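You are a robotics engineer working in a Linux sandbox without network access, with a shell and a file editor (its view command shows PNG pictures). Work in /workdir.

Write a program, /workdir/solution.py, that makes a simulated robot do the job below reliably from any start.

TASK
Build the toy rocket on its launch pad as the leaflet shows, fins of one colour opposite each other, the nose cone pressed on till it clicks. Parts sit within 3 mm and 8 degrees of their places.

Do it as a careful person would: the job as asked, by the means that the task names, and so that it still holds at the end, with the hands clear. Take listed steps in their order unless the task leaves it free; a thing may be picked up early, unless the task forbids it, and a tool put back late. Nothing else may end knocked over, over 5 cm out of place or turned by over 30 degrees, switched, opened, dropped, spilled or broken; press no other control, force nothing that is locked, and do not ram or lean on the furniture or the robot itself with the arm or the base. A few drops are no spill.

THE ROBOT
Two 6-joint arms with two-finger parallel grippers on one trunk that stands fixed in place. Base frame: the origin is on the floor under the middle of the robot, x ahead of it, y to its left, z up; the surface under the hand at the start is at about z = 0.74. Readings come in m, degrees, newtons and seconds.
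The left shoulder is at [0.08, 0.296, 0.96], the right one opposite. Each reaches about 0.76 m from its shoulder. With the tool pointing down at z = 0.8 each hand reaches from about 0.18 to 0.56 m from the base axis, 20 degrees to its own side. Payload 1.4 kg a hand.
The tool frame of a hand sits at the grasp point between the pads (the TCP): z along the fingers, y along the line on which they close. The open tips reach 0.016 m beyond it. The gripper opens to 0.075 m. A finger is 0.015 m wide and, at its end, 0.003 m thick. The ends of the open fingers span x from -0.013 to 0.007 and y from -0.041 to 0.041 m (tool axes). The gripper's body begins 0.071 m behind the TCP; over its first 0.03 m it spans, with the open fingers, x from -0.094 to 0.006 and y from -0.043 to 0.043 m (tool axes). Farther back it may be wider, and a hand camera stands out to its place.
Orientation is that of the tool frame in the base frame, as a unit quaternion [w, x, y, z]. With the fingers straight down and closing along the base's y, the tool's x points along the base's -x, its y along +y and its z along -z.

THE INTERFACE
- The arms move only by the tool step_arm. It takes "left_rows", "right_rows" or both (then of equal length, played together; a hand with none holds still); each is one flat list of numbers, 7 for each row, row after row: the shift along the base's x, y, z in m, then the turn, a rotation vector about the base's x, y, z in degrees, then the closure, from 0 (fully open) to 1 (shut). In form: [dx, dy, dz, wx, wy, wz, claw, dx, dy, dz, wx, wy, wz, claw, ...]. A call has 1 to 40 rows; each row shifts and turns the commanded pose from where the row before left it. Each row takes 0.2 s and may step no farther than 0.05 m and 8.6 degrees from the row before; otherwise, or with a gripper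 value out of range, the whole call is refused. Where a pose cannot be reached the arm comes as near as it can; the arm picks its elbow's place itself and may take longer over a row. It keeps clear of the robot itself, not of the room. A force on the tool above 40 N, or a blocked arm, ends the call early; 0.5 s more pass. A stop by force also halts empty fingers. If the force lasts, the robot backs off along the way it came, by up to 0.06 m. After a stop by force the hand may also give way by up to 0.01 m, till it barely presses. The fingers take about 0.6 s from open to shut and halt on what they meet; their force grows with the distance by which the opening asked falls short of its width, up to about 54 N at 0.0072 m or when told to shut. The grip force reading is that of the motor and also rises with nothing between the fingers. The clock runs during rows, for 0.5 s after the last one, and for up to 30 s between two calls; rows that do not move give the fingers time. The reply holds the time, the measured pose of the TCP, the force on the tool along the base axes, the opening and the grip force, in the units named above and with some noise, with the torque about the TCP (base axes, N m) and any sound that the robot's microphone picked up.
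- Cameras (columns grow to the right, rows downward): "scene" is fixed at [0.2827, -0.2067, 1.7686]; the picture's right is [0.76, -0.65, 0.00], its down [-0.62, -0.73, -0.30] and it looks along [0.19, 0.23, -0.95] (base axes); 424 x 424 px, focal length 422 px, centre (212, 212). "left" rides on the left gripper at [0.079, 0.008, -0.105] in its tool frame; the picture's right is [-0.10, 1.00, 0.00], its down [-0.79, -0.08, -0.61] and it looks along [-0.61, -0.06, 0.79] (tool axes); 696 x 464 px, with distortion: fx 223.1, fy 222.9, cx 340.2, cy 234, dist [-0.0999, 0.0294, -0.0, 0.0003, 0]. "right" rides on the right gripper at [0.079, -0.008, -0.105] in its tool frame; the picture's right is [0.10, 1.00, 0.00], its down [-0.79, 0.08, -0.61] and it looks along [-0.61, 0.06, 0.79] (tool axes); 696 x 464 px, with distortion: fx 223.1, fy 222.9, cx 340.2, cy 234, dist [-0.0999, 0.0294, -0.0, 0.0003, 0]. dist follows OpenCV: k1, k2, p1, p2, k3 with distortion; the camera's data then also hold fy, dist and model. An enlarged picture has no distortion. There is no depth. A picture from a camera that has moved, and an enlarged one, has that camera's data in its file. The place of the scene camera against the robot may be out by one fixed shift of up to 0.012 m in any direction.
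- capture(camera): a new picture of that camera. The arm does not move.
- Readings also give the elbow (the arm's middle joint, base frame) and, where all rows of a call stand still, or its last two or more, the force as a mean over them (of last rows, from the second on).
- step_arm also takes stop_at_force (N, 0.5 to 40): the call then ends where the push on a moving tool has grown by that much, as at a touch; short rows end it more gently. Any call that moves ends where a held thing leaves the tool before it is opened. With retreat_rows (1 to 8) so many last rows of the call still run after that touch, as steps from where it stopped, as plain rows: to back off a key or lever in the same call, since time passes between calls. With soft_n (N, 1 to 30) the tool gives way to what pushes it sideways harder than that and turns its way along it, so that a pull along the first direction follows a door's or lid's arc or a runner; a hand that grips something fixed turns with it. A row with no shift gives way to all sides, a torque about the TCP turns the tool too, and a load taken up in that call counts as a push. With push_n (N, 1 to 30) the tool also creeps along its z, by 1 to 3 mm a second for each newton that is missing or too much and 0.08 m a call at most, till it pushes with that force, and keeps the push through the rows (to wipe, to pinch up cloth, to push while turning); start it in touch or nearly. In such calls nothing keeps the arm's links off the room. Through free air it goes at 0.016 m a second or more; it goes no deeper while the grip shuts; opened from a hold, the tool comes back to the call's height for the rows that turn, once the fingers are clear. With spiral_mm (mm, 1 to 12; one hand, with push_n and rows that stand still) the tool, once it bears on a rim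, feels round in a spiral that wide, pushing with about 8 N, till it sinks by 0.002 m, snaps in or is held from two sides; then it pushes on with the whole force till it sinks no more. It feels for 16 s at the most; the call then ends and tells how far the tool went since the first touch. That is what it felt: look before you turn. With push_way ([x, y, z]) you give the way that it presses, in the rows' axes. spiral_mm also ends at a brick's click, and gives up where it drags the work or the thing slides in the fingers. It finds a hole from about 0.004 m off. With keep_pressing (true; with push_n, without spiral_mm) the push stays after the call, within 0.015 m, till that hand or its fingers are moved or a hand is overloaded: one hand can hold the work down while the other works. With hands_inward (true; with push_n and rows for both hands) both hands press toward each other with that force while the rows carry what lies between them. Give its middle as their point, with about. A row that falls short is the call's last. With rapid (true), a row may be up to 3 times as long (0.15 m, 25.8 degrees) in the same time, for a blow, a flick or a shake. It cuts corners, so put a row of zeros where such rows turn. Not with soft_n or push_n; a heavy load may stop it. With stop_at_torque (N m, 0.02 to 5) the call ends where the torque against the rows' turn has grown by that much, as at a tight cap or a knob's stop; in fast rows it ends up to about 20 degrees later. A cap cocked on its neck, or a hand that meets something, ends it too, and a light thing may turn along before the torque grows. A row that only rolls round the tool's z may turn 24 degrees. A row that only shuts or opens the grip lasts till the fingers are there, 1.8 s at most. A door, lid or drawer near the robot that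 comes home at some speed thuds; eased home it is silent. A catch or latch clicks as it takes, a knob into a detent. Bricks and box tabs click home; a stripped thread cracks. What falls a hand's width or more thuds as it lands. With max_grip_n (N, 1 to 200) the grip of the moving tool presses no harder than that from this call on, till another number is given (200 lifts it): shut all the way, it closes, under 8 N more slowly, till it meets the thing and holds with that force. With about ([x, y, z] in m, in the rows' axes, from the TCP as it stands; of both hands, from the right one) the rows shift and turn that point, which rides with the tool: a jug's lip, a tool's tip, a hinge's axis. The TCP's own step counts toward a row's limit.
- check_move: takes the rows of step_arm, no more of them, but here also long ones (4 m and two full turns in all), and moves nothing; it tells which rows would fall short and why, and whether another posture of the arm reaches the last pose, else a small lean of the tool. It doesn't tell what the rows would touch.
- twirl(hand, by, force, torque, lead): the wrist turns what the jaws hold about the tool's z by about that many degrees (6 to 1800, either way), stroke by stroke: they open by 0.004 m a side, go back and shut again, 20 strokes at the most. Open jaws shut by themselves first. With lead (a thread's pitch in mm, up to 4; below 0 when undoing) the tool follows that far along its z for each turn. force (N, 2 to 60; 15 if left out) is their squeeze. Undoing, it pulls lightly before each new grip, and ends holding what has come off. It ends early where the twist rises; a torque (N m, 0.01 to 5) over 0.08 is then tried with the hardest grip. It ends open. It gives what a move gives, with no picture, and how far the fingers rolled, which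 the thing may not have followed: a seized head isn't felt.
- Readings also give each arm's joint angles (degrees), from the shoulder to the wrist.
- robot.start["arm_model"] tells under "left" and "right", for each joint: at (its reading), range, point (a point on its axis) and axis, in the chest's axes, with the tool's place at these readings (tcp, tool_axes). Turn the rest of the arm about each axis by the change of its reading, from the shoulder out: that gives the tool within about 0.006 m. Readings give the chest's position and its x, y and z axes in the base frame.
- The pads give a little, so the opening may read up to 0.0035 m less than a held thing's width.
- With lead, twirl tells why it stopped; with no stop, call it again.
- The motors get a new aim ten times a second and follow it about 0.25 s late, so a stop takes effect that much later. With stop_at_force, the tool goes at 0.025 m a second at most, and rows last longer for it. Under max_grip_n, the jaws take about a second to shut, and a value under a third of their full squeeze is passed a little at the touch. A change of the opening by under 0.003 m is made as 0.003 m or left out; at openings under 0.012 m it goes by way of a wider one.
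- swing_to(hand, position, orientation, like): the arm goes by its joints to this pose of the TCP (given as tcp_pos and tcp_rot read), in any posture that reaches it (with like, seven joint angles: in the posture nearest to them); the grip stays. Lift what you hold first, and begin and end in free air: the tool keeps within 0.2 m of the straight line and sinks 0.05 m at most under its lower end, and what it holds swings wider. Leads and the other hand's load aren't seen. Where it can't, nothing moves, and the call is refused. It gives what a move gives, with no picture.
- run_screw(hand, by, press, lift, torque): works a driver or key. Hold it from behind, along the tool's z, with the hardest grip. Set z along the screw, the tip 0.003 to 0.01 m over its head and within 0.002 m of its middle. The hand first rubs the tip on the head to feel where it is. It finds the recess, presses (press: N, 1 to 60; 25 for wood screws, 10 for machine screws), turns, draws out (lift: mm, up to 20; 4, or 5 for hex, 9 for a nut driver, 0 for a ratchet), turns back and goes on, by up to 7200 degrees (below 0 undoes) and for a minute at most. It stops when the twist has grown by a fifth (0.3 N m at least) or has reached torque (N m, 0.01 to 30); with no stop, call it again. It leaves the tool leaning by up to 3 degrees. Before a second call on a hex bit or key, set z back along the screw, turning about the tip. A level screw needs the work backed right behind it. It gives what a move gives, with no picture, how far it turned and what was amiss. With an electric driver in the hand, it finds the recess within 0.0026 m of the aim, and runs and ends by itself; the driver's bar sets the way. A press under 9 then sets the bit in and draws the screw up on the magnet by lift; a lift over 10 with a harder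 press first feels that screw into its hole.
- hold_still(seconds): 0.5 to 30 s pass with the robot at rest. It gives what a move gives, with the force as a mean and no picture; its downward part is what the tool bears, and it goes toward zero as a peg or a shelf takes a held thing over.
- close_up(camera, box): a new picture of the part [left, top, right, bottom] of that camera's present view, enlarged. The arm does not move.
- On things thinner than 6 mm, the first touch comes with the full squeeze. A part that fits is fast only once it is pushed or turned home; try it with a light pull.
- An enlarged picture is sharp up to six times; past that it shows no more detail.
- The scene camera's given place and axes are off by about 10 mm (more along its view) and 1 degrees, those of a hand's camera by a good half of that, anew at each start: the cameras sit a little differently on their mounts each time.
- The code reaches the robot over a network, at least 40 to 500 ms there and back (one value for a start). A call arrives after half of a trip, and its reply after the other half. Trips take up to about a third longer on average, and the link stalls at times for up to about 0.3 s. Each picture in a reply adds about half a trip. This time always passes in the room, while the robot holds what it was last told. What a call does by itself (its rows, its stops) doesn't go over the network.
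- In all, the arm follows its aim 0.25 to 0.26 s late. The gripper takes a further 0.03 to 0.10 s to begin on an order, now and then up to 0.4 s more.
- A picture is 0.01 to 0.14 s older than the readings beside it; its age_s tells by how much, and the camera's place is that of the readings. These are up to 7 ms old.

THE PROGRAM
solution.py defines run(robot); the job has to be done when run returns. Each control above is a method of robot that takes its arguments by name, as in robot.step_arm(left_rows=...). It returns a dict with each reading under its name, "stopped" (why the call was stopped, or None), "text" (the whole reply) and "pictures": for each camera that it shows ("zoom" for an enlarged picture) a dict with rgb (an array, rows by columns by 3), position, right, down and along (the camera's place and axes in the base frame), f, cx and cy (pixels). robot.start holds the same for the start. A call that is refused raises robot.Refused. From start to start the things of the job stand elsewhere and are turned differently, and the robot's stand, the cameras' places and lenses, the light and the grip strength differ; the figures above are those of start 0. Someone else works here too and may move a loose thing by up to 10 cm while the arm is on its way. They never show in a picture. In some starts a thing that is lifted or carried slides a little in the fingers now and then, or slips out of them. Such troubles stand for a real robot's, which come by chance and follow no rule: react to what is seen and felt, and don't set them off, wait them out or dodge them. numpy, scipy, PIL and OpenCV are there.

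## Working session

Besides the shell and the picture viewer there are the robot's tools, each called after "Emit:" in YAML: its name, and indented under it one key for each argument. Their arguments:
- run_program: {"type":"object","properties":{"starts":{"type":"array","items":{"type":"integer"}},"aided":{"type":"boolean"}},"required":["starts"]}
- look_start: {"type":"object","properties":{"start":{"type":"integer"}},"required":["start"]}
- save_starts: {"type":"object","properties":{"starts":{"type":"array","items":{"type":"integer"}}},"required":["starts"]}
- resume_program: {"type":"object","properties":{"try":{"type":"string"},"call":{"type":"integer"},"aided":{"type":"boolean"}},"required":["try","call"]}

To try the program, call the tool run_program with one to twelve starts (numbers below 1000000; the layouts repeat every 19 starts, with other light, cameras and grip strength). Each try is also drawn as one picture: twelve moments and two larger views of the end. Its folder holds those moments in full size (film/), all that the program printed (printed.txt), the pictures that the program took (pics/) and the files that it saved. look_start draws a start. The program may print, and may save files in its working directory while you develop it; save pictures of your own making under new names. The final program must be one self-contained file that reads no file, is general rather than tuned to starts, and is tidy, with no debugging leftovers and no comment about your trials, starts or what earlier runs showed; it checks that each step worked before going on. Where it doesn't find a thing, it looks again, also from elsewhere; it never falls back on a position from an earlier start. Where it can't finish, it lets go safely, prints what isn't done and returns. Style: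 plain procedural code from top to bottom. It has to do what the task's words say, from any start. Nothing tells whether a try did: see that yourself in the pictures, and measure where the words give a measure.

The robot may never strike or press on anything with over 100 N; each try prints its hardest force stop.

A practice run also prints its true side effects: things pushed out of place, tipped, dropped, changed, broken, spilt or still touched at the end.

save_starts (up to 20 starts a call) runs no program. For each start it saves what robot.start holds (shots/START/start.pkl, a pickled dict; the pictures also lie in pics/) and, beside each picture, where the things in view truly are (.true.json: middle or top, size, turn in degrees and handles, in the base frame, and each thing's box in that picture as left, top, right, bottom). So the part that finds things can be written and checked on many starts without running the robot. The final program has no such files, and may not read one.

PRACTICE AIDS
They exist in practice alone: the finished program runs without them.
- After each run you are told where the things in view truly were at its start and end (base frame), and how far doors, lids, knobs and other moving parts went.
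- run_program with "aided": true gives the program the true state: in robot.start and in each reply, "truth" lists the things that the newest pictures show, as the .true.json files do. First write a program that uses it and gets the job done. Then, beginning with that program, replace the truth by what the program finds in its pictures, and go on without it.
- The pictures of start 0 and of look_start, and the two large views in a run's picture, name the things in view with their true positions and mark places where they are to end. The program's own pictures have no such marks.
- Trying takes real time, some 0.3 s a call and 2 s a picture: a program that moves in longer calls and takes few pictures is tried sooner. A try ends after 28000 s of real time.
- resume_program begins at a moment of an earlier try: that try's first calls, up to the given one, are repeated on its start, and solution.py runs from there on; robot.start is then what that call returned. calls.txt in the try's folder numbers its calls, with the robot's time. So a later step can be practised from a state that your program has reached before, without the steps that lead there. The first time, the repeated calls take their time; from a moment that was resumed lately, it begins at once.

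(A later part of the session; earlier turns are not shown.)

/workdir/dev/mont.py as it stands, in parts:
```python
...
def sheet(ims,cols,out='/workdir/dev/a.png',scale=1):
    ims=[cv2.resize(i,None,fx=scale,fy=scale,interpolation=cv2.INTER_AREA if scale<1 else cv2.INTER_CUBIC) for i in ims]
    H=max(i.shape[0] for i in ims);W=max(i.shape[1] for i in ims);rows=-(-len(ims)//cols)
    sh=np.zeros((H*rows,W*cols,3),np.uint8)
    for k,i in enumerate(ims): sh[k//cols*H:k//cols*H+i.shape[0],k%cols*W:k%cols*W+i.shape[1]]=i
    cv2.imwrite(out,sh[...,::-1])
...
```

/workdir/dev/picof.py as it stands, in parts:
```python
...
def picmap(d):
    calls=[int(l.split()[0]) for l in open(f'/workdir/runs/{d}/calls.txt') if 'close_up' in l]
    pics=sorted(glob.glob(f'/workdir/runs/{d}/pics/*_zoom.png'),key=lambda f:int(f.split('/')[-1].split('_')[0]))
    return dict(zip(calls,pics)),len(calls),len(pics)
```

```bash
cd /workdir && sed -n 1,120p solution.py
```

```text
"""Builds the toy rocket on its launch pad, in the leaflet's order.

The hand cameras find each part by fitting its shape to their pictures. The same sightings calibrate the arms.
One hand brings a part to its seat while the other hand's camera watches the joint. Each step is checked in a
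picture; after a trouble everything is looked at anew and the step is tried again.

Poses are 4 x 4 matrices, lengths are in metres and angles in degrees (joint angles in radians). The state is
kept in dicts: the room holds the two arms and the things, a thing has a shape and a pose "T", and a view is a
picture with its camera's pose.
"""
from functools import lru_cache

import cv2
import numpy as np
from scipy.interpolate import PchipInterpolator
from scipy.spatial import ConvexHull
from scipy.spatial.distance import cdist
from scipy.spatial.transform import Rotation

MM = 0.001
DEG = np.pi / 180
UP = np.array([0.0, 0.0, 1.0])
BOARD = 0.749  # about the height of the project board; the calibration refines it
GOOD = 0.5  # the share of a shape's edges that a picture must show
SURE = 0.7  # and the share from which a search looks no further


# ---------------------------------------------------------------- poses

def unit(v):
    v = np.asarray(v, float)
    return v / np.maximum(np.linalg.norm(v, axis=-1, keepdims=True), 1e-12)


def size(v):
    return float(np.linalg.norm(v))


def turn(vector):
    """Rotation matrix of a rotation vector."""
    return cv2.Rodrigues(np.array(vector, float))[0]


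def turn_vector(R):
    return Rotation.from_matrix(R).as_rotvec()


def rx(degrees):
    return turn([degrees * DEG, 0, 0])


def ry(degrees):
    return turn([0, degrees * DEG, 0])


def rz(degrees):
    return turn([0, 0, degrees * DEG])


def turn_onto(a, b):
    """The shortest rotation that takes direction a to direction b."""
    a, b = unit(a), unit(b)
    axis = np.cross(a, b)
    return turn(unit(axis) * np.arctan2(size(axis), a @ b))


def squared_up(M):
    """The rotation that is nearest to the matrix."""
    u, _, v = np.linalg.svd(M)
    return u @ v


def pose(R=np.eye(3), p=(0, 0, 0)):
    T = np.eye(4)
    T[:3, :3], T[:3, 3] = R, p
    return T


def inv(T):
    return pose(T[:3, :3].T, -T[:3, :3].T @ T[:3, 3])


def apply(T, points):
    return np.asarray(points, float) @ T[:3, :3].T + T[:3, 3]


def shifted(T, shift):
    return pose(T[:3, :3], T[:3, 3] + shift)


def turned(T, R, centre):
    return pose(R, centre - R @ centre) @ T


def gap(T, goal):
    """Shift and rotation vector that take pose T to the goal."""
    return np.r_[goal[:3, 3] - T[:3, 3], turn_vector(goal[:3, :3] @ T[:3, :3].T)]


def heading(v):
    """The direction's angle about the vertical."""
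    return np.arctan2(v[1], v[0]) / DEG


def tilt(T):
    """The angle between the pose's z and the vertical."""
    return np.arccos(np.clip(T[2, 2], -1, 1)) / DEG


def wrapped(angle, period=360):
    return (angle + period / 2) % period - period / 2


def ramp(x, lo, hi):
    """Goes from 0 to 1 as x goes from lo to hi."""
    return np.clip((x - lo) / (hi - lo), 0, 1)


# ---------------------------------------------------------------- shapes of the parts (mm)
# A shape is a set of convex solids and of points along its edges. An edge point holds its place,
```

```bash
cd /workdir && sed -n 228,245p solution.py && sed -n 300,515p solution.py
```

```text
        add_line(shape, [x, -half, z], [x, half, z], 0.8)
    return finished(shape)


def pad_shape():
    """A disc with a yellow ring and a post."""
    disc, post = [(55.7, 0), (55.7, 8.05), (48.7, 14.2)], [(8.9, 14.2), (8.9, 81.85), (7.0, 85.05)]
    shape = new_shape("", 0, [rx(0)], 0.4, sign="yellow", mark=UP * 14.2 * MM)
    add_turned(shape, disc)
    add_turned(shape, post)
    for r, z in (disc[0], disc[1], post[2], post[1]):
        add_circle(shape, r, z, count=int(20 + r))
    add_circle(shape, 41.75, 14.4, "yellow", (1, 0), 90)
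    add_circle(shape, 45.9, 14.4, "yellow", (-1, 0), 90)
    return finished(shape)


def tube_shape():
                add_line(shape, [xs[0], y, z], [xs[1], y, z], 2.5)
    return finished(shape)


# ---------------------------------------------------------------- seeing a shape in a picture

# A paint's hue fades in, is sure, and fades out between the first four values; the last two do so for saturation.
PAINTS = {"orange": (6, 10, 25, 31, 0.38, 0.55), "red": (-22, -14, 7, 11, 0.38, 0.55),
          "yellow": (31, 37, 64, 74, 0.42, 0.58), "tan": (15, 21, 35, 41, 0.24, 0.34),
          "blue": (-175, -160, -115, -95, 0.22, 0.40), "green": (58, 75, 170, 185, 0.10, 0.20),
          "gloss": (-30, -18, 14, 22, 0.22, 0.40)}  # gloss: the cone's red, which mirrors the room at its rim
BOARD_COLOUR = np.array([0.74, 1, 0.83])  # the board's red, green and blue in the light that these values are for


def paint_share(rgb, paint):
    """From 0 to 1: how surely each pixel shows this paint."""
    if " or " in paint:
        return np.maximum(*(paint_share(rgb, one) for one in paint.split(" or ")))
    hue, sat, val = np.moveaxis(cv2.cvtColor(rgb.astype(np.float32), cv2.COLOR_RGB2HSV), -1, 0)
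    if paint == "dark":
        return ramp(val, 100, 55) * ramp(sat, 0.6, 0.45)
    h0, h1, h2, h3, s0, s1 = PAINTS[paint]
    hue = (h1 + h2) / 2 + wrapped(hue - (h1 + h2) / 2)
    return ramp(hue, h0, h1) * ramp(hue, h3, h2) * ramp(sat, s0, s1) * ramp(sat * val, 6, 14)


def project(view, points):
    """The pixels at which the view shows these points."""
    q = apply(inv(view["T"]), points)
    return q[..., :2] / np.maximum(q[..., 2:], 0.005) * view["f"] + view["c"]


def ray(view, uv):
    """The direction in which this pixel looks."""
    return view["T"][:3, :3] @ unit(np.r_[(np.asarray(uv) - view["c"]) / view["f"], 1])


def blocked(solids, eye, points, far=1.0, slack=8e-5):
    """Which of the rays from the eye to the points (or beyond) run into one of the solids."""
    hit = np.zeros(len(points), bool)
    for planes in solids:
        rate = (points - eye) @ planes[:, :3].T
        at = -(planes[:, :3] @ eye + planes[:, 3] + slack) / np.where(np.abs(rate) < 1e-12, 1e-12, rate)
        hit |= np.where(rate < 0, at, 0).max(1).clip(0) < np.where(rate >= 0, at, far).min(1).clip(None, far)
    return hit


def outline(shape, eye):
    """The shape's edge points, with those of its curved sides as seen from the eye."""
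    points, ways, paints, sides = (shape[k] for k in ("points", "ways", "paints", "sides"))
    if len(shape["limbs"]):
        r, z, slope = np.tile(shape["limbs"].T, 2)
        cos = (r + slope * (eye[2] - z)) / max(size(eye[:2]), 1e-6)
        a = heading(eye) * DEG + np.arccos(np.clip(cos, -1, 1)) * np.repeat([-1, 1], len(r) // 2)
        limb = np.c_[r * np.cos(a), r * np.sin(a), z]
        run = np.cumsum(np.linalg.norm(np.diff(limb, axis=0, prepend=0), axis=1)) // 0.0014
        keep = (np.abs(cos) < 1) & (np.diff(run, prepend=0) > 0)
        colour = np.full(len(r), shape["paint"], "U8")
        for paint, lo, hi in shape.get("bands", ()):
            colour[(z > lo) & (z < hi)] = paint
        points = np.vstack([points, limb[keep]])
        ways = np.vstack([ways, unit(np.cross(np.c_[np.cos(a), np.sin(a), -slope], limb - eye))[keep]])
        paints, sides = np.r_[paints, colour[keep]], np.vstack([sides, 0 * limb[keep]])
    return points, ways, paints, sides


def own_edges(view, shape, T, hiders):
    """The edge points that this view can see, each with the way out of its paint."""
    eye = apply(inv(T), view["T"][:3, 3])
    points, ways, paints, sides = outline(shape, eye)
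    out = np.cross(ways, unit(points - eye))
    keep = ~blocked(shape["solids"], eye, points) & (np.linalg.norm(out, axis=1) > 0.2)
    for other, place in hiders:
        keep &= ~blocked(other["solids"], apply(inv(place), view["T"][:3, 3]), apply(inv(place) @ T, points))
    points, ways, paints, sides, out = points[keep], ways[keep], paints[keep], sides[keep], unit(out[keep])
    ahead, behind = (blocked(shape["solids"], eye, points + s * out, 9, 0) for s in (7e-4, -7e-4))
    facing = np.sum(out * sides, axis=1)
    rim = (ahead != behind) & ~sides.any(axis=1)
    out[np.where(rim, ahead, facing > 0)] *= -1
    paints = np.where(rim | (np.abs(facing) > 0.15), paints, "")
    return dict(points=points, out=out, paints=paints, rim=rim)


def seen_edges(view, shape, T, hiders=()):
    """The seen edges of the shape together with those of its cargo (shapes, and their poses on it)."""
    parts, sets = [(shape, np.eye(4)), *shape["cargo"]], []
    for k, (part, place) in enumerate(parts):
        edges = own_edges(view, part, T @ place, [*hiders, *((other, T @ at) for other, at in parts[:k] + parts[k + 1:])])
        sets.append(dict(edges, points=apply(place, edges["points"]), out=edges["out"] @ place[:3, :3].T))
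    return {key: np.concatenate([edges[key] for edges in sets]) for key in sets[0]}


def in_picture(view, edges, T):
    """Pixel places of the edge points, and the pixel directions out of their paint."""
    uv = project(view, apply(T, edges["points"]))
    return uv, unit(project(view, apply(T, edges["points"] + 1e-4 * edges["out"])) - uv)


def find_edges(view, edges, T, span, lenient):
    """Looks across each edge for the real one: its offset in pixels and how sure it is.
    A lenient look also takes edges that lack the right paint."""
    uv, out = in_picture(view, edges, T)
    steps = np.arange(-span - 3, span + 4)
    strips = 0
    for along in (-1.5, 0, 1.5):
        grid = (uv[:, None] + out[:, None] * steps[:, None] + along * out[:, None, ::-1] * [-1, 1]).astype(np.float32)
        strips = strips + cv2.remap(view["rgb"], grid[..., 0], grid[..., 1], cv2.INTER_LINEAR,
                                    borderMode=cv2.BORDER_REPLICATE) / 3
    slope = np.linalg.norm(strips[:, 2:] - strips[:, :-2], axis=2)[:, 1:-1]
    middle = slope[:, 1:-1]
    contrast = middle / (strips[:, 3:-3].mean(2) + 25)
    sure = (middle >= slope[:, 2:]) * (middle > slope[:, :-2]) * np.sqrt(ramp(contrast, 0.04, 0.3))
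    for paint in set(edges["paints"]) - {""}:
        rows = edges["paints"] == paint
        share = paint_share(strips[rows], paint)
        sure[rows] *= ramp(np.maximum(share[:, :-6], share[:, 1:-5]) - share[:, 6:], 0.05, 0.5).clip(0.6 * lenient)
    best = (sure * np.exp(-(steps[3:-3] / (span + 1)) ** 2)).argmax(1)
    rows = np.arange(len(best))
    a, b, c = slope[rows, best], slope[rows, best + 1], slope[rows, best + 2]
    offset = best - span + np.clip(0.5 * (a - c) / np.minimum(a - 2 * b + c, -1e-6), -0.5, 0.5)
    inside = np.all((uv > 3) & (uv < np.array(view["rgb"].shape[1::-1]) - 4), axis=1)
    return offset, sure[rows, best] * inside, out


def fit(views, shape, start, spread, spans=(14, 10, 7, 5, 4, 3, 3), hiders=(), lenient=False):
    """Moves the shape from its start pose till its edges lie on those in the views. The spread
    (metres, degrees) says how far off that pose may be. Gives the pose and the share
    of the edges that were found."""
    T = start
    trust = np.diag(np.repeat([1 / spread[0], 1 / (spread[1] * DEG)], 3)) ** 2
    for round_, span in enumerate(spans):
        if round_ in (0, len(spans) // 2, len(spans) - 1):
            sets = [seen_edges(view, shape, T, hiders) for view in views]
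        centre = apply(T, shape["middle"])
        rates, offsets, weights, counts = [], [], [], []
        for view, edges in zip(views, sets):
            if not len(edges["points"]):
                continue
            offset, sure, out = find_edges(view, edges, T, span, lenient)
            points = apply(T, edges["points"])
            q = apply(inv(view["T"]), points)
            rate = np.c_[out, -np.sum(out * q[:, :2], axis=1) / q[:, 2]] * view["f"] / q[:, 2:] @ view["T"][:3, :3].T
            count = np.where(edges["paints"] != "", 1, np.where(edges["rim"], 0.7, 0.3))
            rates.append(np.c_[rate, np.cross(points - centre, rate)])
            offsets.append(offset)
            weights.append(sure * count ** (3 if span > 7 else 1))
            counts.append(count)
        if not rates:
            return T, 0.0
        J, offset, weight, count = map(np.concatenate, (rates, offsets, weights, counts))
        pull = np.r_[apply(start, shape["middle"]) - centre, gap(T, start)[3:]]
        x = np.zeros(6)
        for _ in range(5):
            w = weight / (1 + ((offset - J @ x) / (0.35 * span)) ** 2) ** 2 / (0.6 * span) ** 2
            x = np.linalg.solve(J.T @ (J * w[:, None]) + trust, J.T @ (w * offset) + trust @ pull)
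        T = shifted(turned(T, turn(x[3:]), centre), x[:3])
    found = np.sum(count * ramp(weight / count, 0.1, 0.5) * ramp(np.abs(offset - J @ x), 2, 1))
    return T, found / max(count.sum(), 40)


def best_fit(fits):
    """Of these poses with their scores, the one with the highest."""
    return max(fits, key=lambda pair: pair[1])


def slide_over(view, shape, T, limit, hiders=()):
    """Slides the shape across the view, by up to the limit (m), to where its paints match best."""
    edges = seen_edges(view, shape, T, hiders)
    if not np.any(edges["paints"] != ""):
        return 0.0, T
    eye, centre = view["T"][:3, 3], apply(T, shape["middle"])
    n = int(np.clip(limit * view["f"] / apply(inv(view["T"]), centre)[2] / 4, 2, 70))
    uv, out = in_picture(view, edges, T)
    total = np.zeros((2 * n + 1, 2 * n + 1), np.float32)
    for paint in set(edges["paints"]) - {""}:
        if paint not in view["maps"]:
            small = cv2.resize(paint_share(view["rgb"], paint), None, fx=0.25, fy=0.25, interpolation=cv2.INTER_AREA)
            view["maps"][paint] = cv2.copyMakeBorder(cv2.GaussianBlur(small, (0, 0), 1), *[200] * 4, cv2.BORDER_CONSTANT)
        share, rows = view["maps"][paint], edges["paints"] == paint
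        sides = [np.round((uv[rows] - 1.5) / 4 + s * out[rows]).astype(int) + 200 - n for s in (-1.3, 1.8)]
        for (u0, v0), (u1, v1) in zip(*np.clip(sides, 0, np.array(share.shape[::-1]) - 2 * n - 1)):
            total += (share[v0:v0 + 2 * n + 1, u0:u0 + 2 * n + 1] - share[v1:v1 + 2 * n + 1, u1:u1 + 2 * n + 1]).clip(0)
    v, u = np.mgrid[-n:n + 1, -n:n + 1]
    total *= (1 - 0.25 * (u * u + v * v) / n ** 2) / np.sum(edges["paints"] != "")
    best = total.argmax()
    way = ray(view, project(view, centre) + 4 * np.array([u.flat[best], v.flat[best]]))
    return float(total.flat[best]), shifted(T, eye + way * size(centre - eye) - centre)


def locate(view, shape, guesses, limit, spread, hiders=(), keep=3):
    """The best fit of the shape near any of the guessed poses."""
    eye, slid = view["T"][:3, 3], []
    for T in guesses:
        way = unit(apply(T, shape["middle"]) - eye)
        depths = (0,) if limit < 0.012 else (-0.5 * limit, 0, 0.5 * limit)
        slid.append(sorted((slide_over(view, shape, shifted(T, way * d), limit, hiders) for d in depths),
                           key=lambda s: -s[0]))
    starts = [T for _, T in sorted((s for group in slid for s in group[:2]), key=lambda s: -s[0])[:keep]]
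    return best_fit(fit([view], shape, T, spread, hiders=hiders) for T in starts)


def refit(view, shape, T, spread, hiders, spans=(14, 10, 7, 5, 4, 3, 3)):
    """Fits once more. Edges that lack their paint, as in gloss or shadow, count half in the score."""
    T, strict = fit([view], shape, T, spread, spans, hiders)
    T, lenient = fit([view], shape, T, spread, (3, 3), hiders, lenient=True)
    return T, (strict + lenient) / 2


# ---------------------------------------------------------------- the arms

JOINTS = [0, 1, 3, 4, 5, 6]
STIFFNESS = np.array([80, 80, 80, 10, 10, 10.0])  # N m per radian
SLACK = np.array([0.45, 1.05, 1.0, 1.0, 0.65, 0.6]) * DEG  # how far friction makes a joint trail its aim
BACKLASH = np.array([0.12, 0.04, 0.03, 0.04, 0.07, 0.03]) * DEG  # how far its reading runs ahead of it
```

```bash
cd /workdir && sed -n 866,1365p solution.py
```

```text
        aim_anew(arm)


def bearing(arm, point):
    """The heading from the shoulder to the point."""
    return heading(point - arm["points"][0])


# ---------------------------------------------------------------- pictures and calibration

def camera_of(arm, q):
    """Where the hand's camera truly is at these joint readings."""
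    return tool_pose(arm, q) @ pose(turn(arm["errors"][9:]), arm["errors"][6:9]) @ arm["mount"]


def balanced(arm, picture, whole):
    """The picture, smoothed and rid of the colour cast that the camera's whole views show on the green board."""
    rgb = cv2.GaussianBlur(picture["rgb"].astype(np.float32), (0, 0), 0.8)
    board = rgb[paint_share(rgb, "green") > 0.5] if whole else []
    if len(board) > 1500:
        colour = np.median(board, axis=0)
        arm["casts"].append(np.clip(colour / colour[1] / BOARD_COLOUR, 0.75, 1.3))
    return np.minimum(rgb / np.median(arm["casts"] or [np.ones(3)], axis=0), 255).astype(np.float32)


def photograph(arm, point=None, extent=0.14):
    """An enlarged picture of so many metres round the point; without a point, the whole view."""
    lens = arm["lens"]
    full = np.array(lens["rgb"].shape[1::-1])
    middle, half = full / 2, full / 2
    if point is not None:
        p = apply(inv(camera_of(arm, arm["q"])), point)
        xy = p[:2] / max(p[2], 0.02)
        bulge = np.polyval([lens["dist"][1], lens["dist"][0], 1], min(xy @ xy, 3))
        half = half / np.clip(full[1] * size(p) / extent / lens["f"], 1, 6)
        middle = np.clip([lens["cx"], lens["cy"]] + lens["f"] * xy * bulge, half, full - half)
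    box = [int(round(x)) for x in (*(middle - half), *(middle + half))]
    picture = arm["robot"].close_up(camera=arm["side"], box=box)["pictures"]["zoom"]
    arm["q"] = past_backlash(arm, solve_chain(arm, camera_pose(picture) @ inv(arm["told_mount"]), arm["q"]))
    return dict(rgb=balanced(arm, picture, point is None), maps={}, f=picture["f"],
                c=np.array([picture["cx"], picture["cy"]]) - 0.5, arm=arm, q=arm["q"], T=camera_of(arm, arm["q"]))


def find_fingers(arm):
    """Learns from the fingers in its picture how the camera sits on the hand."""
    view = photograph(arm, apply(tool_pose(arm), [0.005, 0, 0.008]), 0.095)
    view["rgb"] *= 40 / max(np.percentile(view["rgb"].max(2), 10), 5)
    view["T"] = arm["told_mount"]
    way = view["T"][:3, 2]
    guesses = [pose(p=way * depth) for depth in np.linspace(-0.021, 0.021, 11)]
    T, score = locate(view, fingers_shape(arm["width"]), guesses, 0.0119, (0.004, 0.15))
    if score > arm["mount_score"]:
        arm["mount"], arm["mount_score"] = inv(T) @ arm["told_mount"], score


def sighting_terms(room, shape, sighting):
    """Where one sighting puts the thing, how that changes with the calibration, and how sure it is."""
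    arm, q, seen, score = sighting
    camera = camera_of(arm, q)
    T = camera @ seen
    centre = apply(T, shape["middle"])
    tool, J, _ = chain(arm, q + arm["errors"][:6])
    R, zero = tool[:3, :3], np.zeros((3, 3))
    J = np.hstack([J, np.block([[R, zero], [zero, R]])])
    J[:3] += np.cross(J[3:].T, centre - tool[:3, 3]).T
    rates = np.zeros((6, 25))
    first = 12 * (arm is room["arms"][1])
    rates[:, first:first + 12] = J
    way = centre - camera[:3, 3]
    place = 0.0007 ** 2 * np.eye(3) + 0.01 ** 2 * np.outer(way, way)
    slant = (shape["wobble"] * DEG) ** 2 * (np.eye(3) + 1e6 * shape["round"] * np.outer(T[:3, 2], T[:3, 2]))
    return T, rates, np.linalg.inv(np.block([[place, zero], [zero, slant]])) * (0.05 + ramp(score, 0.55, 0.8))


def carry_along(room):
    """Parts that are mounted go where the part under them goes."""
    for thing in room["things"].values():
        base = thing["on"] and room["things"][thing["on"][0]]
        if base and base["T"] is not None and not thing["sightings"]:
            thing["T"] = base["T"] @ thing["on"][1]


def calibrate(room):
    """Sets the errors of both arms' joints and cameras, and the board's height, so that all
    sightings of one thing agree and standing things stand level on the board."""
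    arms = room["arms"]
    spread = np.array(([2.5 * DEG] * 6 + [0.0005] * 3 + [0.6 * DEG] * 3) * 2 + [0.004])
    for _ in range(4):
        x = np.r_[arms[0]["errors"], arms[1]["errors"], room["floor"] - BOARD]
        H, pull = np.diag(spread ** -2), -x / spread ** 2
        for shape, raised, sightings in room["series"]:
            terms = [sighting_terms(room, shape, s) for s in sightings]
            last = terms[-1][0]
            if tilt(last) < 12 and shape["stands"]:
                level = pose(turn_onto(last[:3, 2], UP) @ last[:3, :3], [*last[:2, 3], room["floor"] + raised])
                rates = np.zeros((6, 25))
                rates[2, 24] = 1
                terms.append((level, rates, np.diag([0, 0, 0.0005 ** -2, (0.15 * DEG) ** -2, (0.15 * DEG) ** -2, 0])))
            offsets = np.array([np.r_[apply(T, shape["middle"]), np.cross(last[:3, 2], T[:3, 2]) if shape["round"]
                                      else gap(last, T)[3:]] for T, _, _ in terms])
            rates, trust = (np.array([term[k] for term in terms]) for k in (1, 2))
            offsets -= offsets[len(sightings) - 1]
            sure = trust
            for _ in range(3):
                mean = np.linalg.solve(sure.sum(0), np.einsum("nij,nj->i", sure, offsets))
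                miss = np.einsum("ni,nij,nj->n", offsets - mean, trust, offsets - mean)
                sure = trust / (1 + miss / room["leeway"])[:, None, None]
            rates = rates - np.linalg.solve(sure.sum(0), (sure @ rates).sum(0))
            H += np.einsum("nia,nij,njb->ab", rates, sure, rates, optimize=True)
            pull -= np.einsum("nia,nij,nj->a", rates, sure, offsets - mean)
        x += np.linalg.solve(H, pull)
        arms[0]["errors"], arms[1]["errors"], room["floor"] = x[:12], x[12:24], BOARD + x[24]
    for thing in room["things"].values():
        if thing["sightings"]:
            arm, q, seen, _ = thing["sightings"][-1]
            thing["T"] = camera_of(arm, q) @ seen
    carry_along(room)


def nearest_alike(shape, T, other):
    """Of the poses that look like T, the one that is turned most like the other."""
    angle = heading(T[:3, :3].T @ turn_onto(other[:3, 2], T[:3, 2]) @ other[:3, 0])
    return T @ pose(rz(angle - (wrapped(angle, 360 / shape["folds"]) if shape["folds"] else 0)))


def riders_of(room, thing):
    """All that is mounted on the thing, or on its riders."""
    first = [other for other in room["things"].values() if other["on"] and room["things"][other["on"][0]] is thing]
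    return first + [rider for other in first for rider in riders_of(room, other)]


def record(room, thing, view, T, score):
    """Takes note that the view shows the thing at this pose."""
    shape = thing["shape"]
    if thing["T"] is not None:
        T = nearest_alike(shape, T, thing["T"])
        way = gap(thing["T"], T)
        if size(way[:3]) > room["stray"] or (not shape["round"] and size(way[3:]) > 15 * DEG):
            thing["sightings"] = []
    if not thing["sightings"]:
        room["series"].append((shape, thing["raised"], thing["sightings"]))
    thing["sightings"].append((view["arm"], view["q"], inv(view["T"]) @ T, score))
    for rider in riders_of(room, thing):
        rider["sightings"] = []
    calibrate(room)
    view["T"] = camera_of(view["arm"], view["q"])


def fingers_of(room):
    """The shapes and poses of both hands' fingers."""
    return [(fingers_shape(round(arm["width"], 3)), tool_pose(arm)) for arm in room["arms"]]


def hiders_of(room, name):
    """The shapes that may hide parts of the named thing."""
    thing, hiders = room["things"][name], fingers_of(room)
    if thing["T"] is not None:
        hiders += [(other["shape"], other["T"]) for other in room["things"].values()
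                   if other is not thing and other["T"] is not None and size(other["T"][:3, 3] - thing["T"][:3, 3]) < 0.13
                   and not (name == "holder" and in_holder(other))]
    return hiders


def middle_of(thing):
    return apply(thing["T"], thing["shape"]["middle"])


def is_fin(thing):
    return "fin" in thing["shape"]


def in_holder(thing):
    return bool(thing["on"]) and thing["on"][0] == "holder"


def appearance(room, name):
    """The named thing's shape. The holder is seen together with its fins."""
    fins = [fin for fin in room["things"].values() if name == "holder" and in_holder(fin)]
    return dict(room["things"][name]["shape"], cargo=[(fin_shape("yellow or blue"), fin["on"][1]) for fin in fins])


def foot_of(shape, T):
    """The height of the shape's lowest point at this pose."""
    return apply(T, shape["skin"])[:, 2].min()


def sight(room, view, name, guess, limit=0.012):
    """Where the view shows the named thing, near the guess, and how well."""
    shape, hiders, fits = appearance(room, name), hiders_of(room, name), []
    for move in [np.eye(4), *shape["decoys"]]:
        T, _ = locate(view, shape, [guess @ move], limit, (limit, 3), hiders)
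        fits.append(refit(view, shape, T, (limit, 3), hiders))
        if fits[-1][1] > 0.8:
            break
    else:
        fits.append(refit(view, shape, guess, (limit, 3), hiders))
    T, score = best_fit(fits)
    T = nearest_alike(shape, T, guess)
    return T, score


def spot(room, arm, name, limit=0.012, beside=None):
    """Looks for the thing where it is thought to be, the more widely the farther off it was last seen.
    Gives the view, which also takes in the thing beside it. A fin that is seen edge-on shows
    little of its distance, so it keeps its height."""
    thing, other = room["things"][name], room["things"][beside or name]
    limit = max([limit] + [0.055 * size(seen[:3, 3]) for _, _, seen, _ in thing["sightings"][-1:]])
    extent = min(0.165, 2.2 * (thing["shape"]["reach"] + limit)) + 0.8 * size(middle_of(other) - middle_of(thing))
    view = photograph(arm, (middle_of(thing) + middle_of(other)) / 2, extent)
    T, score = sight(room, view, name, thing["T"], limit)
    if score < GOOD:
        raise Trouble("the %s is not where it was" % name)
    middle = apply(T, thing["shape"]["middle"])
    way = unit(middle - view["T"][:3, 3])
    if is_fin(thing) and abs(way @ T[:3, 1]) < 0.3:
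        T = shifted(T, way * np.clip((middle - middle_of(thing))[2] / max(-way[2], 0.3), -0.015, 0.015))
    record(room, thing, view, T, score)
    return view


def stands_proud(room, view, name):
    """How far the view shows a mounted part above its place; infinite if it doesn't show it there."""
    thing, hiders = room["things"][name], hiders_of(room, name)
    T, score = best_fit(refit(view, thing["shape"], thing["T"] @ pose(p=height * UP), (0.0005, 0.7), hiders, (5, 4, 3))
                        for height in np.arange(0, 0.044, 0.0015))
    return (inv(thing["T"]) @ T)[2, 3] if score > 0.42 else np.inf


def resting_poses(room, shape, view, uv):
    """The ways in which the shape may rest with its coloured mark at this pixel."""
    for slant in shape["rests"] + shape["leans"]:
        standing = np.arange(0, 360 / shape["folds"] if shape["folds"] else 1, 22.5)
        for yaw in standing if abs(slant[2, 2]) > 0.99 else np.arange(0, 360, 15):
            T = pose(rz(yaw) @ slant)
            mark = apply(T, shape["mark"])
            yield shifted(T, on_level(view, uv, room["floor"] + mark[2] - foot_of(shape, T)) - mark)


def blobs(room, view, paint):
    """The middle pixels of the patches of this paint that may be parts on the table, nearest first."""
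    mask = cv2.dilate((paint_share(view["rgb"], paint) > 0.5).astype(np.uint8), np.ones((5, 5)))
    _, _, boxes, middles = cv2.connectedComponentsWithStats(mask)
    patches = []
    for box, uv in zip(boxes[1:], middles[1:]):
        point = on_level(view, uv, room["floor"] + 0.025)
        width = max(box[2:4] - 4) * apply(inv(view["T"]), point)[2] / view["f"]
        if 0.018 < width < 0.22 and box[4] > 60 and 0.17 < point[0] < 0.8 and abs(point[1]) < 0.65:
            patches.append((point[0], uv))
    return [uv for _, uv in sorted(patches, key=lambda patch: patch[0])]


def on_level(view, uv, height):
    """The point at this height that the pixel shows."""
    eye, way = view["T"][:3, 3], ray(view, uv)
    return eye + way * (height - eye[2]) / min(way[2], -1e-3)


def covers(view, thing, uv):
    """Whether the pixel lies on the thing."""
    hull = cv2.convexHull(project(view, apply(thing["T"], thing["shape"]["skin"])).astype(np.float32))
    return cv2.pointPolygonTest(hull, (float(uv[0]), float(uv[1])), True) > -4


def laden(room, name):
    """The named thing's appearance, with its edges hidden where parts are mounted on it."""
    thing, shape = room["things"][name], appearance(room, name)
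    solids = [planes @ inv(rider["T"]) @ thing["T"] for rider in riders_of(room, thing) if not in_holder(rider)
              for planes in rider["shape"]["solids"]]
    return dict(shape, solids=shape["solids"] + solids)


def borne_out(room, view, name, T):
    """Notes a doubtful fit, and tells whether a view from well aside has given the same pose."""
    middle = apply(T, room["things"][name]["shape"]["middle"])
    way = unit(middle - view["T"][:3, 3])
    room["hints"].append((name, middle, T[:3, 2], way))
    return any(other == name and size(place - middle) < 0.025 and axis @ T[:3, 2] > 0.975 and sight_line @ way < 0.94
               for other, place, axis, sight_line in room["hints"])


def may_rest(room, view, name, T):
    """Whether the part can lie at this pose. Far out, it takes two views to tell it from a drawing on the leaflet."""
    shape = room["things"][name]["shape"]
    askew = min(abs(tilt(T) - tilt(slant)) for slant in shape["rests"])
    edge = room["board"][:, 0].max() if "board" in room else 0.6
    near = apply(T, shape["middle"])[0] < edge + 0.07 * (askew < 8)
    return -0.024 < foot_of(shape, T) - room["floor"] < 0.03 and (near or borne_out(room, view, name, T))


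def find_near(room, view, shape, point, guesses=()):
    """The best fit of a shape that rests in any way near the point."""
    guesses, hiders = [*resting_poses(room, shape, view, project(view, point)), *guesses], fingers_of(room)
    T, _ = locate(view, shape, guesses, 0.04, (0.03, 5), hiders, keep=4 + len(shape["leans"]) // 2)
    return refit(view, shape, T, (0.03, 5), hiders, (7, 5, 4, 3))


def believable(room, view, name, T, score, scores):
    """Whether a fit shows the named thing. It must not be a fin's twin, nor a worse fit than one elsewhere."""
    thing = room["things"][name]
    middle = apply(T, thing["shape"]["middle"])
    twin = any(other is not thing and other["T"] is not None and is_fin(other) and size(middle_of(other) - middle) < 0.02
               and other["shape"]["paint"] == thing["shape"]["paint"] for other in room["things"].values())
    worse = name in scores and size(middle - middle_of(thing)) > room["stray"] and score < min(scores[name], 0.8)
    return score > 0.55 and may_rest(room, view, name, T) and not twin and not worse


def search(room, arm, names, scores):
    """Looks over the arm's whole view for the named things. The scores keep how well each has been seen."""
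    wide, things, seen = photograph(arm), room["things"], {}
    striped = "tube" in rocket_parts(room)  # then the rocket's own red stripe is no part to be found
    room["wide"].append(wide)
    for paint in dict.fromkeys(things[name]["shape"]["sign"] for name in names):
        patches, zooms = blobs(room, wide, paint), 0
        while patches and zooms < 4:
            wanted = [name for name in names if seen.get(name, 0) < SURE and things[name]["shape"]["sign"] == paint]
            if not wanted:
                break
            wide["T"] = camera_of(arm, wide["q"])
            known = {name: thing for name, thing in things.items() if thing["T"] is not None}
            uv = patches.pop(np.argmin([sum(covers(wide, thing, uv) * (-3 if name in wanted else 1)
                                            for name, thing in known.items()) for uv in patches]))
            if any(covers(wide, known[name], uv) for name in [*seen] + ["tube"] * (paint == "red" and striped)):
                continue
            point, reach = on_level(wide, uv, room["floor"] + 0.025), max(things[name]["shape"]["reach"] for name in wanted)
            view, fits = photograph(arm, point, 0.035 + 2.2 * reach), []
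            zooms += 1
            for name in wanted:
                T, score = find_near(room, view, laden(room, name), point, [things[name]["T"]] * (name in known))
                if believable(room, view, name, T, score, scores):
                    fits.append((score, name, T))
            if fits:
                score, name, T = max(fits, key=lambda f: f[0])
                record(room, things[name], view, T, score)
                seen[name], scores[name] = score, max(score, scores.get(name, 0))


def viewing_pose(arm, point, yaw, lean, distance, above=22):
    """The tool's pose from which its camera sees the point, so many degrees above the picture's middle."""
    R = hand_turn(yaw, lean)
    way = R @ arm["mount"][:3, :3] @ rx(above) @ UP
    return pose(R, point - distance * way - R @ arm["mount"][:3, 3])


def look_from(room, arm, point, yaw, lean, distance):
    """Takes the camera to look at the point, from as near to this heading, lean and distance as it can."""
    changes = block((0, -12, 12, -25, 25, -45, 45), (0, -8, 8, -16, 16, -28), (0, 0.02, 0.04, 0.07, 0.11))
    for aside, more_lean, farther in sorted(changes, key=lambda change: np.abs(change) @ [1 / 15, 1 / 10, 1 / 0.03]):
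        T = viewing_pose(arm, point, yaw + aside, lean + more_lean, distance + farther)
        q = posture(arm, T)
        if q is not None and clearance(room, arm, q, load=load_of(room, arm)) > 0.02:
            return travel(room, arm, T)
    raise Trouble("no place to look from")


# ---------------------------------------------------------------- finding the parts

FINS = ["first yellow fin", "second yellow fin", "first blue fin", "second blue fin"]
HOLDER_PLACES = [pose(rz(180), [0.024, y, 0.004]) for y in (0.054, 0.018, -0.018, -0.054)]


def new_thing(shape, on=None):
    """on: the part that it is mounted on and its pose there; raised: its height over the board."""
    return dict(shape=shape, T=None, sightings=[], on=on, raised=0.0)


def new_room(robot):
    """floor: the board's height; far: how far ahead the way is free of the leaflet; bays: the ends (x, y) of free
    ways to parts that lie beyond that; hints: doubtful fits of the present search; series: the sightings of each
    thing while it stood still; stray: the shift from which a thing counts as moved; leeway: how much a sighting
    may disagree; doubt: how many tries of this step have failed after the first."""
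    things = dict(pad=new_thing(pad_shape()), hub=new_thing(hub_shape()), holder=new_thing(holder_shape()),
                  tube=new_thing(tube_shape()), cone=new_thing(cone_shape()))
    for name, place in zip(FINS, HOLDER_PLACES):
        things[name] = new_thing(fin_shape(name.split()[1]), ("holder", place))
    left, right = new_arm(robot, "left"), new_arm(robot, "right")
    left["other"], right["other"] = right, left
    return dict(arms=[left, right], things=things, floor=BOARD, far=0.62, bays=[], hints=[],
                series=[], wide=[], stray=0.07, leeway=400, doubt=0, dice=np.random.default_rng(0))


def lookouts(arm):
    """Poses from which the hand's camera looks over the table."""
    s = side_of(arm)
    places = [(0.27, 0.17, 1.03, -25, 20), (0.27, 0.36, 1.02, 5, 26), (0.33, 0.16, 0.98, -75, 14), (0.36, 0.12, 1.0, -5, 30),
              (0.24, 0.22, 0.96, -30, 0), (0.4, 0.3, 1.02, -60, 35), (0.3, 0.42, 1.0, 40, 20)]
    return [pose(hand_turn(s * yaw, lean), [x, s * y, z]) for x, y, z, yaw, lean in places]


def far_end(thing):
    return apply(thing["T"], thing["shape"]["skin"])[:, 0].max()


def look_round(room, names, again=((), ())):
    """Searches for the named things from one lookout after another, till each has been seen well. From its
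    first three, each arm also looks at those listed for it, even when they have been. The way to a thing
    that has been seen is taken to be free."""
    scores, room["hints"] = {}, []
    for numbers in ((0, 1, 2), (3, 4, 5, 6)):
        for arm, own in zip(room["arms"], again):
            for number in numbers:
                unsure = [name for name in names if scores.get(name, 0) < SURE]
                wanted = list(dict.fromkeys(unsure + list(own) * (number < 3)))
                if wanted:
                    travel(room, arm, lookouts(arm)[number])
                    if arm["mount_score"] < 0.65 and not arm["holds"]:
                        find_fingers(arm)
                    search(room, arm, wanted, scores)
            go_home(room, arm)
    missing = [name for name in names if name not in scores]
    if missing:
        raise Trouble("can't find the " + " or the ".join(missing))
    ends = [(far_end(room["things"][name]) + 0.035, middle_of(room["things"][name])[1]) for name in names]
    room["bays"] += [end for end in ends if end[0] > room["far"]]


def survey(room):
    """Finds all parts that are not in the hands. The first time, it also calibrates the arms by them."""
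    things = room["things"]
    for arm in sorted(room["arms"], key=lambda arm: -side_of(arm) * tool_pose(arm)[1, 3]):
        go_home(room, arm)
    for thing in things.values():
        thing["sightings"] = []
    names = [name for name, thing in things.items() if not (thing["on"] or is_fin(thing) or holding(room, name))]
    if "board" in room:
        room["bays"] = []
        look_round(room, names)
    else:
        look_round(room, names, (names, ["hub", "holder", "pad"]))
        room["stray"], room["leeway"] = 0.02, 20
        calibrate(room)
        room["board"] = board_outline(room)
        room["far"], room["bays"] = 0.02 + max(room["board"][:, 0].max(), *map(far_end, loose_things(room))), []
    room["wide"] = []


def board_outline(room):
    """The corners of the green board."""
    grid = np.stack(np.meshgrid(np.arange(0.1, 0.75, 0.004), np.arange(-0.6, 0.6, 0.004), [room["floor"]]), -1)[:, :, 0]
    votes = 0
    for view in room["wide"]:
        view["T"] = camera_of(view["arm"], view["q"])
        uv, share = project(view, grid).astype(np.float32), paint_share(view["rgb"], "green").astype(np.float32)
        votes = votes + cv2.remap(share, uv[..., 0], uv[..., 1], cv2.INTER_LINEAR)
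    green = cv2.morphologyEx((votes > 1.2).astype(np.uint8), cv2.MORPH_OPEN, np.ones((5, 5)))
    _, labels, boxes, _ = cv2.connectedComponentsWithStats(green)
    points = grid[labels == 1 + boxes[1:, 4].argmax()][:, :2]
    return cv2.boxPoints(cv2.minAreaRect(points.astype(np.float32)))


def size_up(room, name):
    """A loose fin may lean on something, and one view can mistake how. This fits it to two close views."""
    fin = room["things"][name]
    shape, point, views, starts = fin["shape"], middle_of(fin), [], [fin["T"]]
    arm = room["arms"][int(point[1] < 0.04)]
    go_home(room, arm["other"])
    for aside in (35, -35):
        look_from(room, arm, point, bearing(arm, point) + aside, 10, 0.22)
        views.append(photograph(arm, point, 0.14))
        T, _ = find_near(room, views[-1], shape, point, [fin["T"]])
        way = unit(apply(T, shape["middle"]) - views[-1]["T"][:3, 3])
        starts += [shifted(T, depth * way) for depth in np.arange(-0.02, 0.021, 0.005)]
    T, score = best_fit(fit(views, shape, start, (0.01, 5)) for start in starts)
    if score > 0.4:
        fin["sightings"] = []
        record(room, fin, views[-1], T, score)


def find_fins(room):
    """Looks which fin stands in each place of the holder, and searches the table for the rest."""
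    arm, things, holder = room["arms"][1], room["things"], room["things"]["holder"]
    names = [name for name in FINS if name not in rocket_parts(room) and not holding(room, name)]
    places = list(HOLDER_PLACES)
    for aside in (45, -40):
        if not names:
            return
        go_home(room, room["arms"][0])
        look_from(room, arm, middle_of(holder) + 0.015 * UP, aside, 10, 0.22)
        view = photograph(arm, middle_of(holder), 0.165)
        T, score = sight(room, view, "holder", holder["T"], 0.02)
        if score > GOOD:
            record(room, holder, view, T, score)
        for place in list(places):
            hiders = [(holder["shape"], holder["T"])]
            hiders += [(fin_shape("blue"), holder["T"] @ other) for other in HOLDER_PLACES if other is not place]
            fits = [(locate(view, things[name]["shape"], [holder["T"] @ place], 0.006, (0.002, 2), hiders)[1], name)
                    for name in names]
            score, name = max(fits, key=lambda f: f[0], default=(0, None))
            if score > 0.45:
                things[name].update(on=("holder", place), sightings=[])
                names, places = [n for n in names if n != name], [p for p in places if p is not place]
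        for name in names:
            things[name].update(on=None, T=None, sightings=[])
        carry_along(room)
    go_home(room, arm)
    look_round(room, names)
    for name in names:
        size_up(room, name)


# ---------------------------------------------------------------- choosing a grip
```

```bash
cd /workdir && cat dev/mont.py dev/picof.py dev/dbg.py | head -120; cat runs/045_start57014/pics/010_zoom.json; ls runs/045_start57014/pics | grep png | sort -n | head -70 | tr '\n' ' '
```

```text
import sys,pickle,glob,cv2,numpy as np,re
def load(run):
    return pickle.load(open(glob.glob(f'/workdir/runs/{run}*/log.pkl')[0],'rb'))
def sheet(ims,cols,out='/workdir/dev/a.png',scale=1):
    ims=[cv2.resize(i,None,fx=scale,fy=scale,interpolation=cv2.INTER_AREA if scale<1 else cv2.INTER_CUBIC) for i in ims]
    H=max(i.shape[0] for i in ims);W=max(i.shape[1] for i in ims);rows=-(-len(ims)//cols)
    sh=np.zeros((H*rows,W*cols,3),np.uint8)
    for k,i in enumerate(ims): sh[k//cols*H:k//cols*H+i.shape[0],k%cols*W:k%cols*W+i.shape[1]]=i
    cv2.imwrite(out,sh[...,::-1])
if __name__=='__main__':
    L=load(sys.argv[1]);ims=[]
    for d in L:
        if re.fullmatch(sys.argv[2],d['tag']):
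            for p in d['pictures'].values():
                im=p['rgb'].copy();cv2.putText(im,d['tag'],(5,20),0,0.6,(255,255,0),1);ims.append(im)
    sheet(ims,int(sys.argv[3]),'/workdir/dev/'+(sys.argv[5] if len(sys.argv)>5 else 'a')+'.png',float(sys.argv[4]))
import glob,json,re
def picmap(d):
    calls=[int(l.split()[0]) for l in open(f'/workdir/runs/{d}/calls.txt') if 'close_up' in l]
    pics=sorted(glob.glob(f'/workdir/runs/{d}/pics/*_zoom.png'),key=lambda f:int(f.split('/')[-1].split('_')[0]))
    return dict(zip(calls,pics)),len(calls),len(pics)
import pickle, time, os, traceback
np.set_printoptions(precision=3,suppress=True,linewidth=220)
DBG=dict(n=0,calls=0,truth={},t0=time.time(),views=[],room=None,clock=0)
def note(*a):
    with open('out.txt','a') as f: f.write('[%d|%d] '%(DBG['calls'],DBG['n'])+' '.join(('%.3g'%x if isinstance(x,float) else str(np.round(x,3 if np.abs(x).max()<1.2 else 1)) if isinstance(x,np.ndarray) and x.size else str(x)) for x in a)+'\n')
class Spy:
    Refused=None
    def __init__(s,r):
        s.r=r;s.start=r.start;s.Refused=r.Refused;s.take(r.start)
    def take(s,r):
        for t in r.get('truth') or []:
            DBG['truth'].setdefault(t['name'],[]).append((DBG['calls'],t))
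    def __getattr__(s,k):
        def f(**kw):
            if DBG['calls']>CAP:raise KeyError('cap')
            r=getattr(s.r,k)(**kw);DBG['calls']+=1;s.take(r)
            extra=[l for l in r['text'].split('\n') if not l.startswith(('left_','right_','clock','chest')) and 'times; it has' not in l and 'joints allow' not in l and 'head pan' not in l]
            if extra or r.get('stopped'):note('  >>',k,{a:b for a,b in kw.items() if 'rows' not in a},r.get('stopped'),extra)
            if k=='close_up':DBG['pic']=r['pictures']['zoom']
            return r
        return f
def _draw(v,m,T,img,hiders=(),col=None):
    e=seen_edges(v,m,T,hiders)
    if len(e['points']):
        uv,n=in_picture(v,e,T)
        for (x,y),p,r in zip(uv.clip(-99,999),e['paints'],e['rim']): cv2.circle(img,(int(x*16),int(y*16)),14,col or ((255,255,255) if p else (255,0,255) if r else (0,255,255)),-1,cv2.LINE_AA,4)
_photograph=photograph
def photograph(arm,*a,**k):
    v=_photograph(arm,*a,**k);DBG['n']+=1;v['n']=DBG['n'];v['raw']=DBG['pic']['rgb'];v['drawn']=v['raw'].copy()
    os.makedirs('v',exist_ok=True);cv2.imwrite('v/%03d.jpg'%v['n'],v['raw'][...,::-1],[1,92])
    DBG['views'].append(dict(n=v['n'],call=DBG['calls'],side=arm['side'],f=v['f'],c=v['c'],T=v['T'],q=v['q'],tool=tool_pose(arm),width=arm['width'],fits=[]))
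    return v
def shown(v,shape,T,score,hiders=()):
    _draw(v,shape,T,v['drawn'],hiders);v['k']=v.get('k',0)+1
    cv2.putText(v['drawn'],'%d %s %.2f'%(v['n'],shape['sign'],score),(5,24*v['k']),0,.75,(255,255,0),2)
    cv2.imwrite('v/%03d.jpg'%v['n'],v['drawn'][...,::-1],[1,92])
    DBG['views'][v['n']-1]['fits'].append((shape['sign'],shape['reach'],v['T'].copy(),T,score))
_play=play
def play(arm,aims,**k):
    _play(arm,aims,**k);r=arm['reply'];h=arm['side']
    DBG.setdefault('plays',[]).append(dict(call=DBG['calls'],side=h,aim=arm['aim'].copy(),q=arm['q'].copy(),w=np.r_[r.get(h+'_mean force',r[h+'_ft_force']),r[h+'_wrist_torque']],J=chain(arm,arm['q'])[1],holds=arm['holds'],clock=r['clock']))
    return r
NAMES={'pad':'launch pad','hub':'fin hub','tube':'rocket body tube','cone':'nose cone','holder':'fin holder'}
def versus(room):
    for n,t in room['things'].items():
        if t['T'] is None: note('   ',n,'not found');continue
        L=DBG['truth'].get(NAMES.get(n,n.split()[-2:][0]+' rocket fin'))
        c=middle_of(t)
        if not L: note('   ',n,c,tilt(t['T']));continue
        tr=min((x for k,x in L if k==L[-1][0]),key=lambda x:size(c-x['centre']))
        note('   ',n,c,'err',(c-tr['centre'])*1e3,'tilt',tilt(t['T']),tr['tilt'],'yaw',heading(t['T'][:3,0]),tr['yaw'],'n',len(t['sightings']))
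    for a in room['arms']:note('   ',a['side'],a['errors'][:6]/DEG,a['errors'][6:9]*1e3,a['errors'][9:]/DEG,'slack',a['slack'].ravel()/DEG)
    note('    floor',room['floor']*1e3-700,'far',room['far'],'cpu',time.process_time())
def checkpoint(room,tag):
    r=dict(room);r['wide']=[];robot=room['arms'][0]['robot']
    keep=[(a['reply'],a['lens']) for a in room['arms']]
    for a in room['arms']:
        a['robot']=None;a['reply']={k:v for k,v in a['reply'].items() if k!='pictures'}
    pickle.dump((r,DBG['calls'],DBG['n']),open('ck_%s.pkl'%tag,'wb'))
    for a in room['arms']:a['robot']=robot
    note('CHECKPOINT',tag,DBG['calls'])
def restore(robot,path):
    room,DBG['calls'],DBG['n0']=pickle.load(open('/workdir/runs/'+path,'rb'))
    for a in room['arms']:a['robot']=robot;a.setdefault('clicked',False);a.setdefault('adrift',False);a.setdefault('casts',[]);a['other']=[b for b in room['arms'] if b is not a][0]
    return room
_run=run
def run(robot):
    try:_run(Spy(robot))
    except Exception:note(traceback.format_exc());print(traceback.format_exc()[-600:])
    pickle.dump(dict(views=DBG['views'],truth=DBG['truth'],plays=DBG.get('plays')),open('dbg.pkl','wb'));note('END',time.time()-DBG['t0'],time.process_time())
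CAP=1300
RESUME=None
def resumed(robot,room,steps):
    return (room,steps) if not RESUME else (restore(robot,'%s/ck_%d.pkl'%RESUME),steps[RESUME[1]:])
if RESUME: new_room=lambda robot:None
{"position": [0.1727, 0.2247, 1.1008], "right": [0.5028, 0.8638, 0.0341], "down": [0.4598, -0.3007, 0.8356], "along": [0.7319, -0.4044, -0.5483], "f": 1207.0, "cx": 470.1, "cy": 887.6, "age_s": 0.045}000_left.png 000_right.png 000_scene.png 005_zoom.png 006_zoom.png 007_zoom.png 009_zoom.png 010_zoom.png 011_zoom.png 012_zoom.png 014_zoom.png 015_zoom.png 016_zoom.png 018_zoom.png 019_zoom.png 022_zoom.png 023_zoom.png 024_zoom.png 025_zoom.png 026_zoom.png 028_zoom.png 029_zoom.png 030_zoom.png 032_zoom.png 035_zoom.png 036_zoom.png 037_zoom.png 038_zoom.png 039_zoom.png 041_zoom.png 042_zoom.png 043_zoom.png 045_zoom.png 049_zoom.png 050_zoom.png 051_zoom.png 053_zoom.png 054_zoom.png 055_zoom.png 058_zoom.png 059_zoom.png 060_zoom.png 061_zoom.png 062_zoom.png 065_zoom.png 066_zoom.png 067_zoom.png 068_zoom.png 069_zoom.png 070_zoom.png 071_zoom.png 073_zoom.png 074_zoom.png 078_zoom.png 079_zoom.png 080_zoom.png 083_zoom.png 085_zoom.png 086_zoom.png 089_zoom.png 090_zoom.png 094_zoom.png 095_zoom.png 096_zoom.png 098_zoom.png 099_zoom.png 100_zoom.png 103_zoom.png 104_zoom.png 105_zoom.png 
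```

```bash
cd /workdir/dev && python3 - <<'E'
import cv2,glob,numpy as np
from picof import picmap
from mont import sheet
m,nc,npx=picmap('045_start57014');print(nc,npx)
ims=[]
for c in list(m)[:30]:
    im=cv2.imread(m[c])[...,::-1].copy()
    im=cv2.resize(im,(348,232),interpolation=cv2.INTER_AREA)
    cv2.putText(im,'%d %s'%(c,m[c].split('/')[-1][:3]),(4,16),0,.55,(255,255,0),1);ims.append(im)
sheet(ims,5)
E
```

```text
476 476
```

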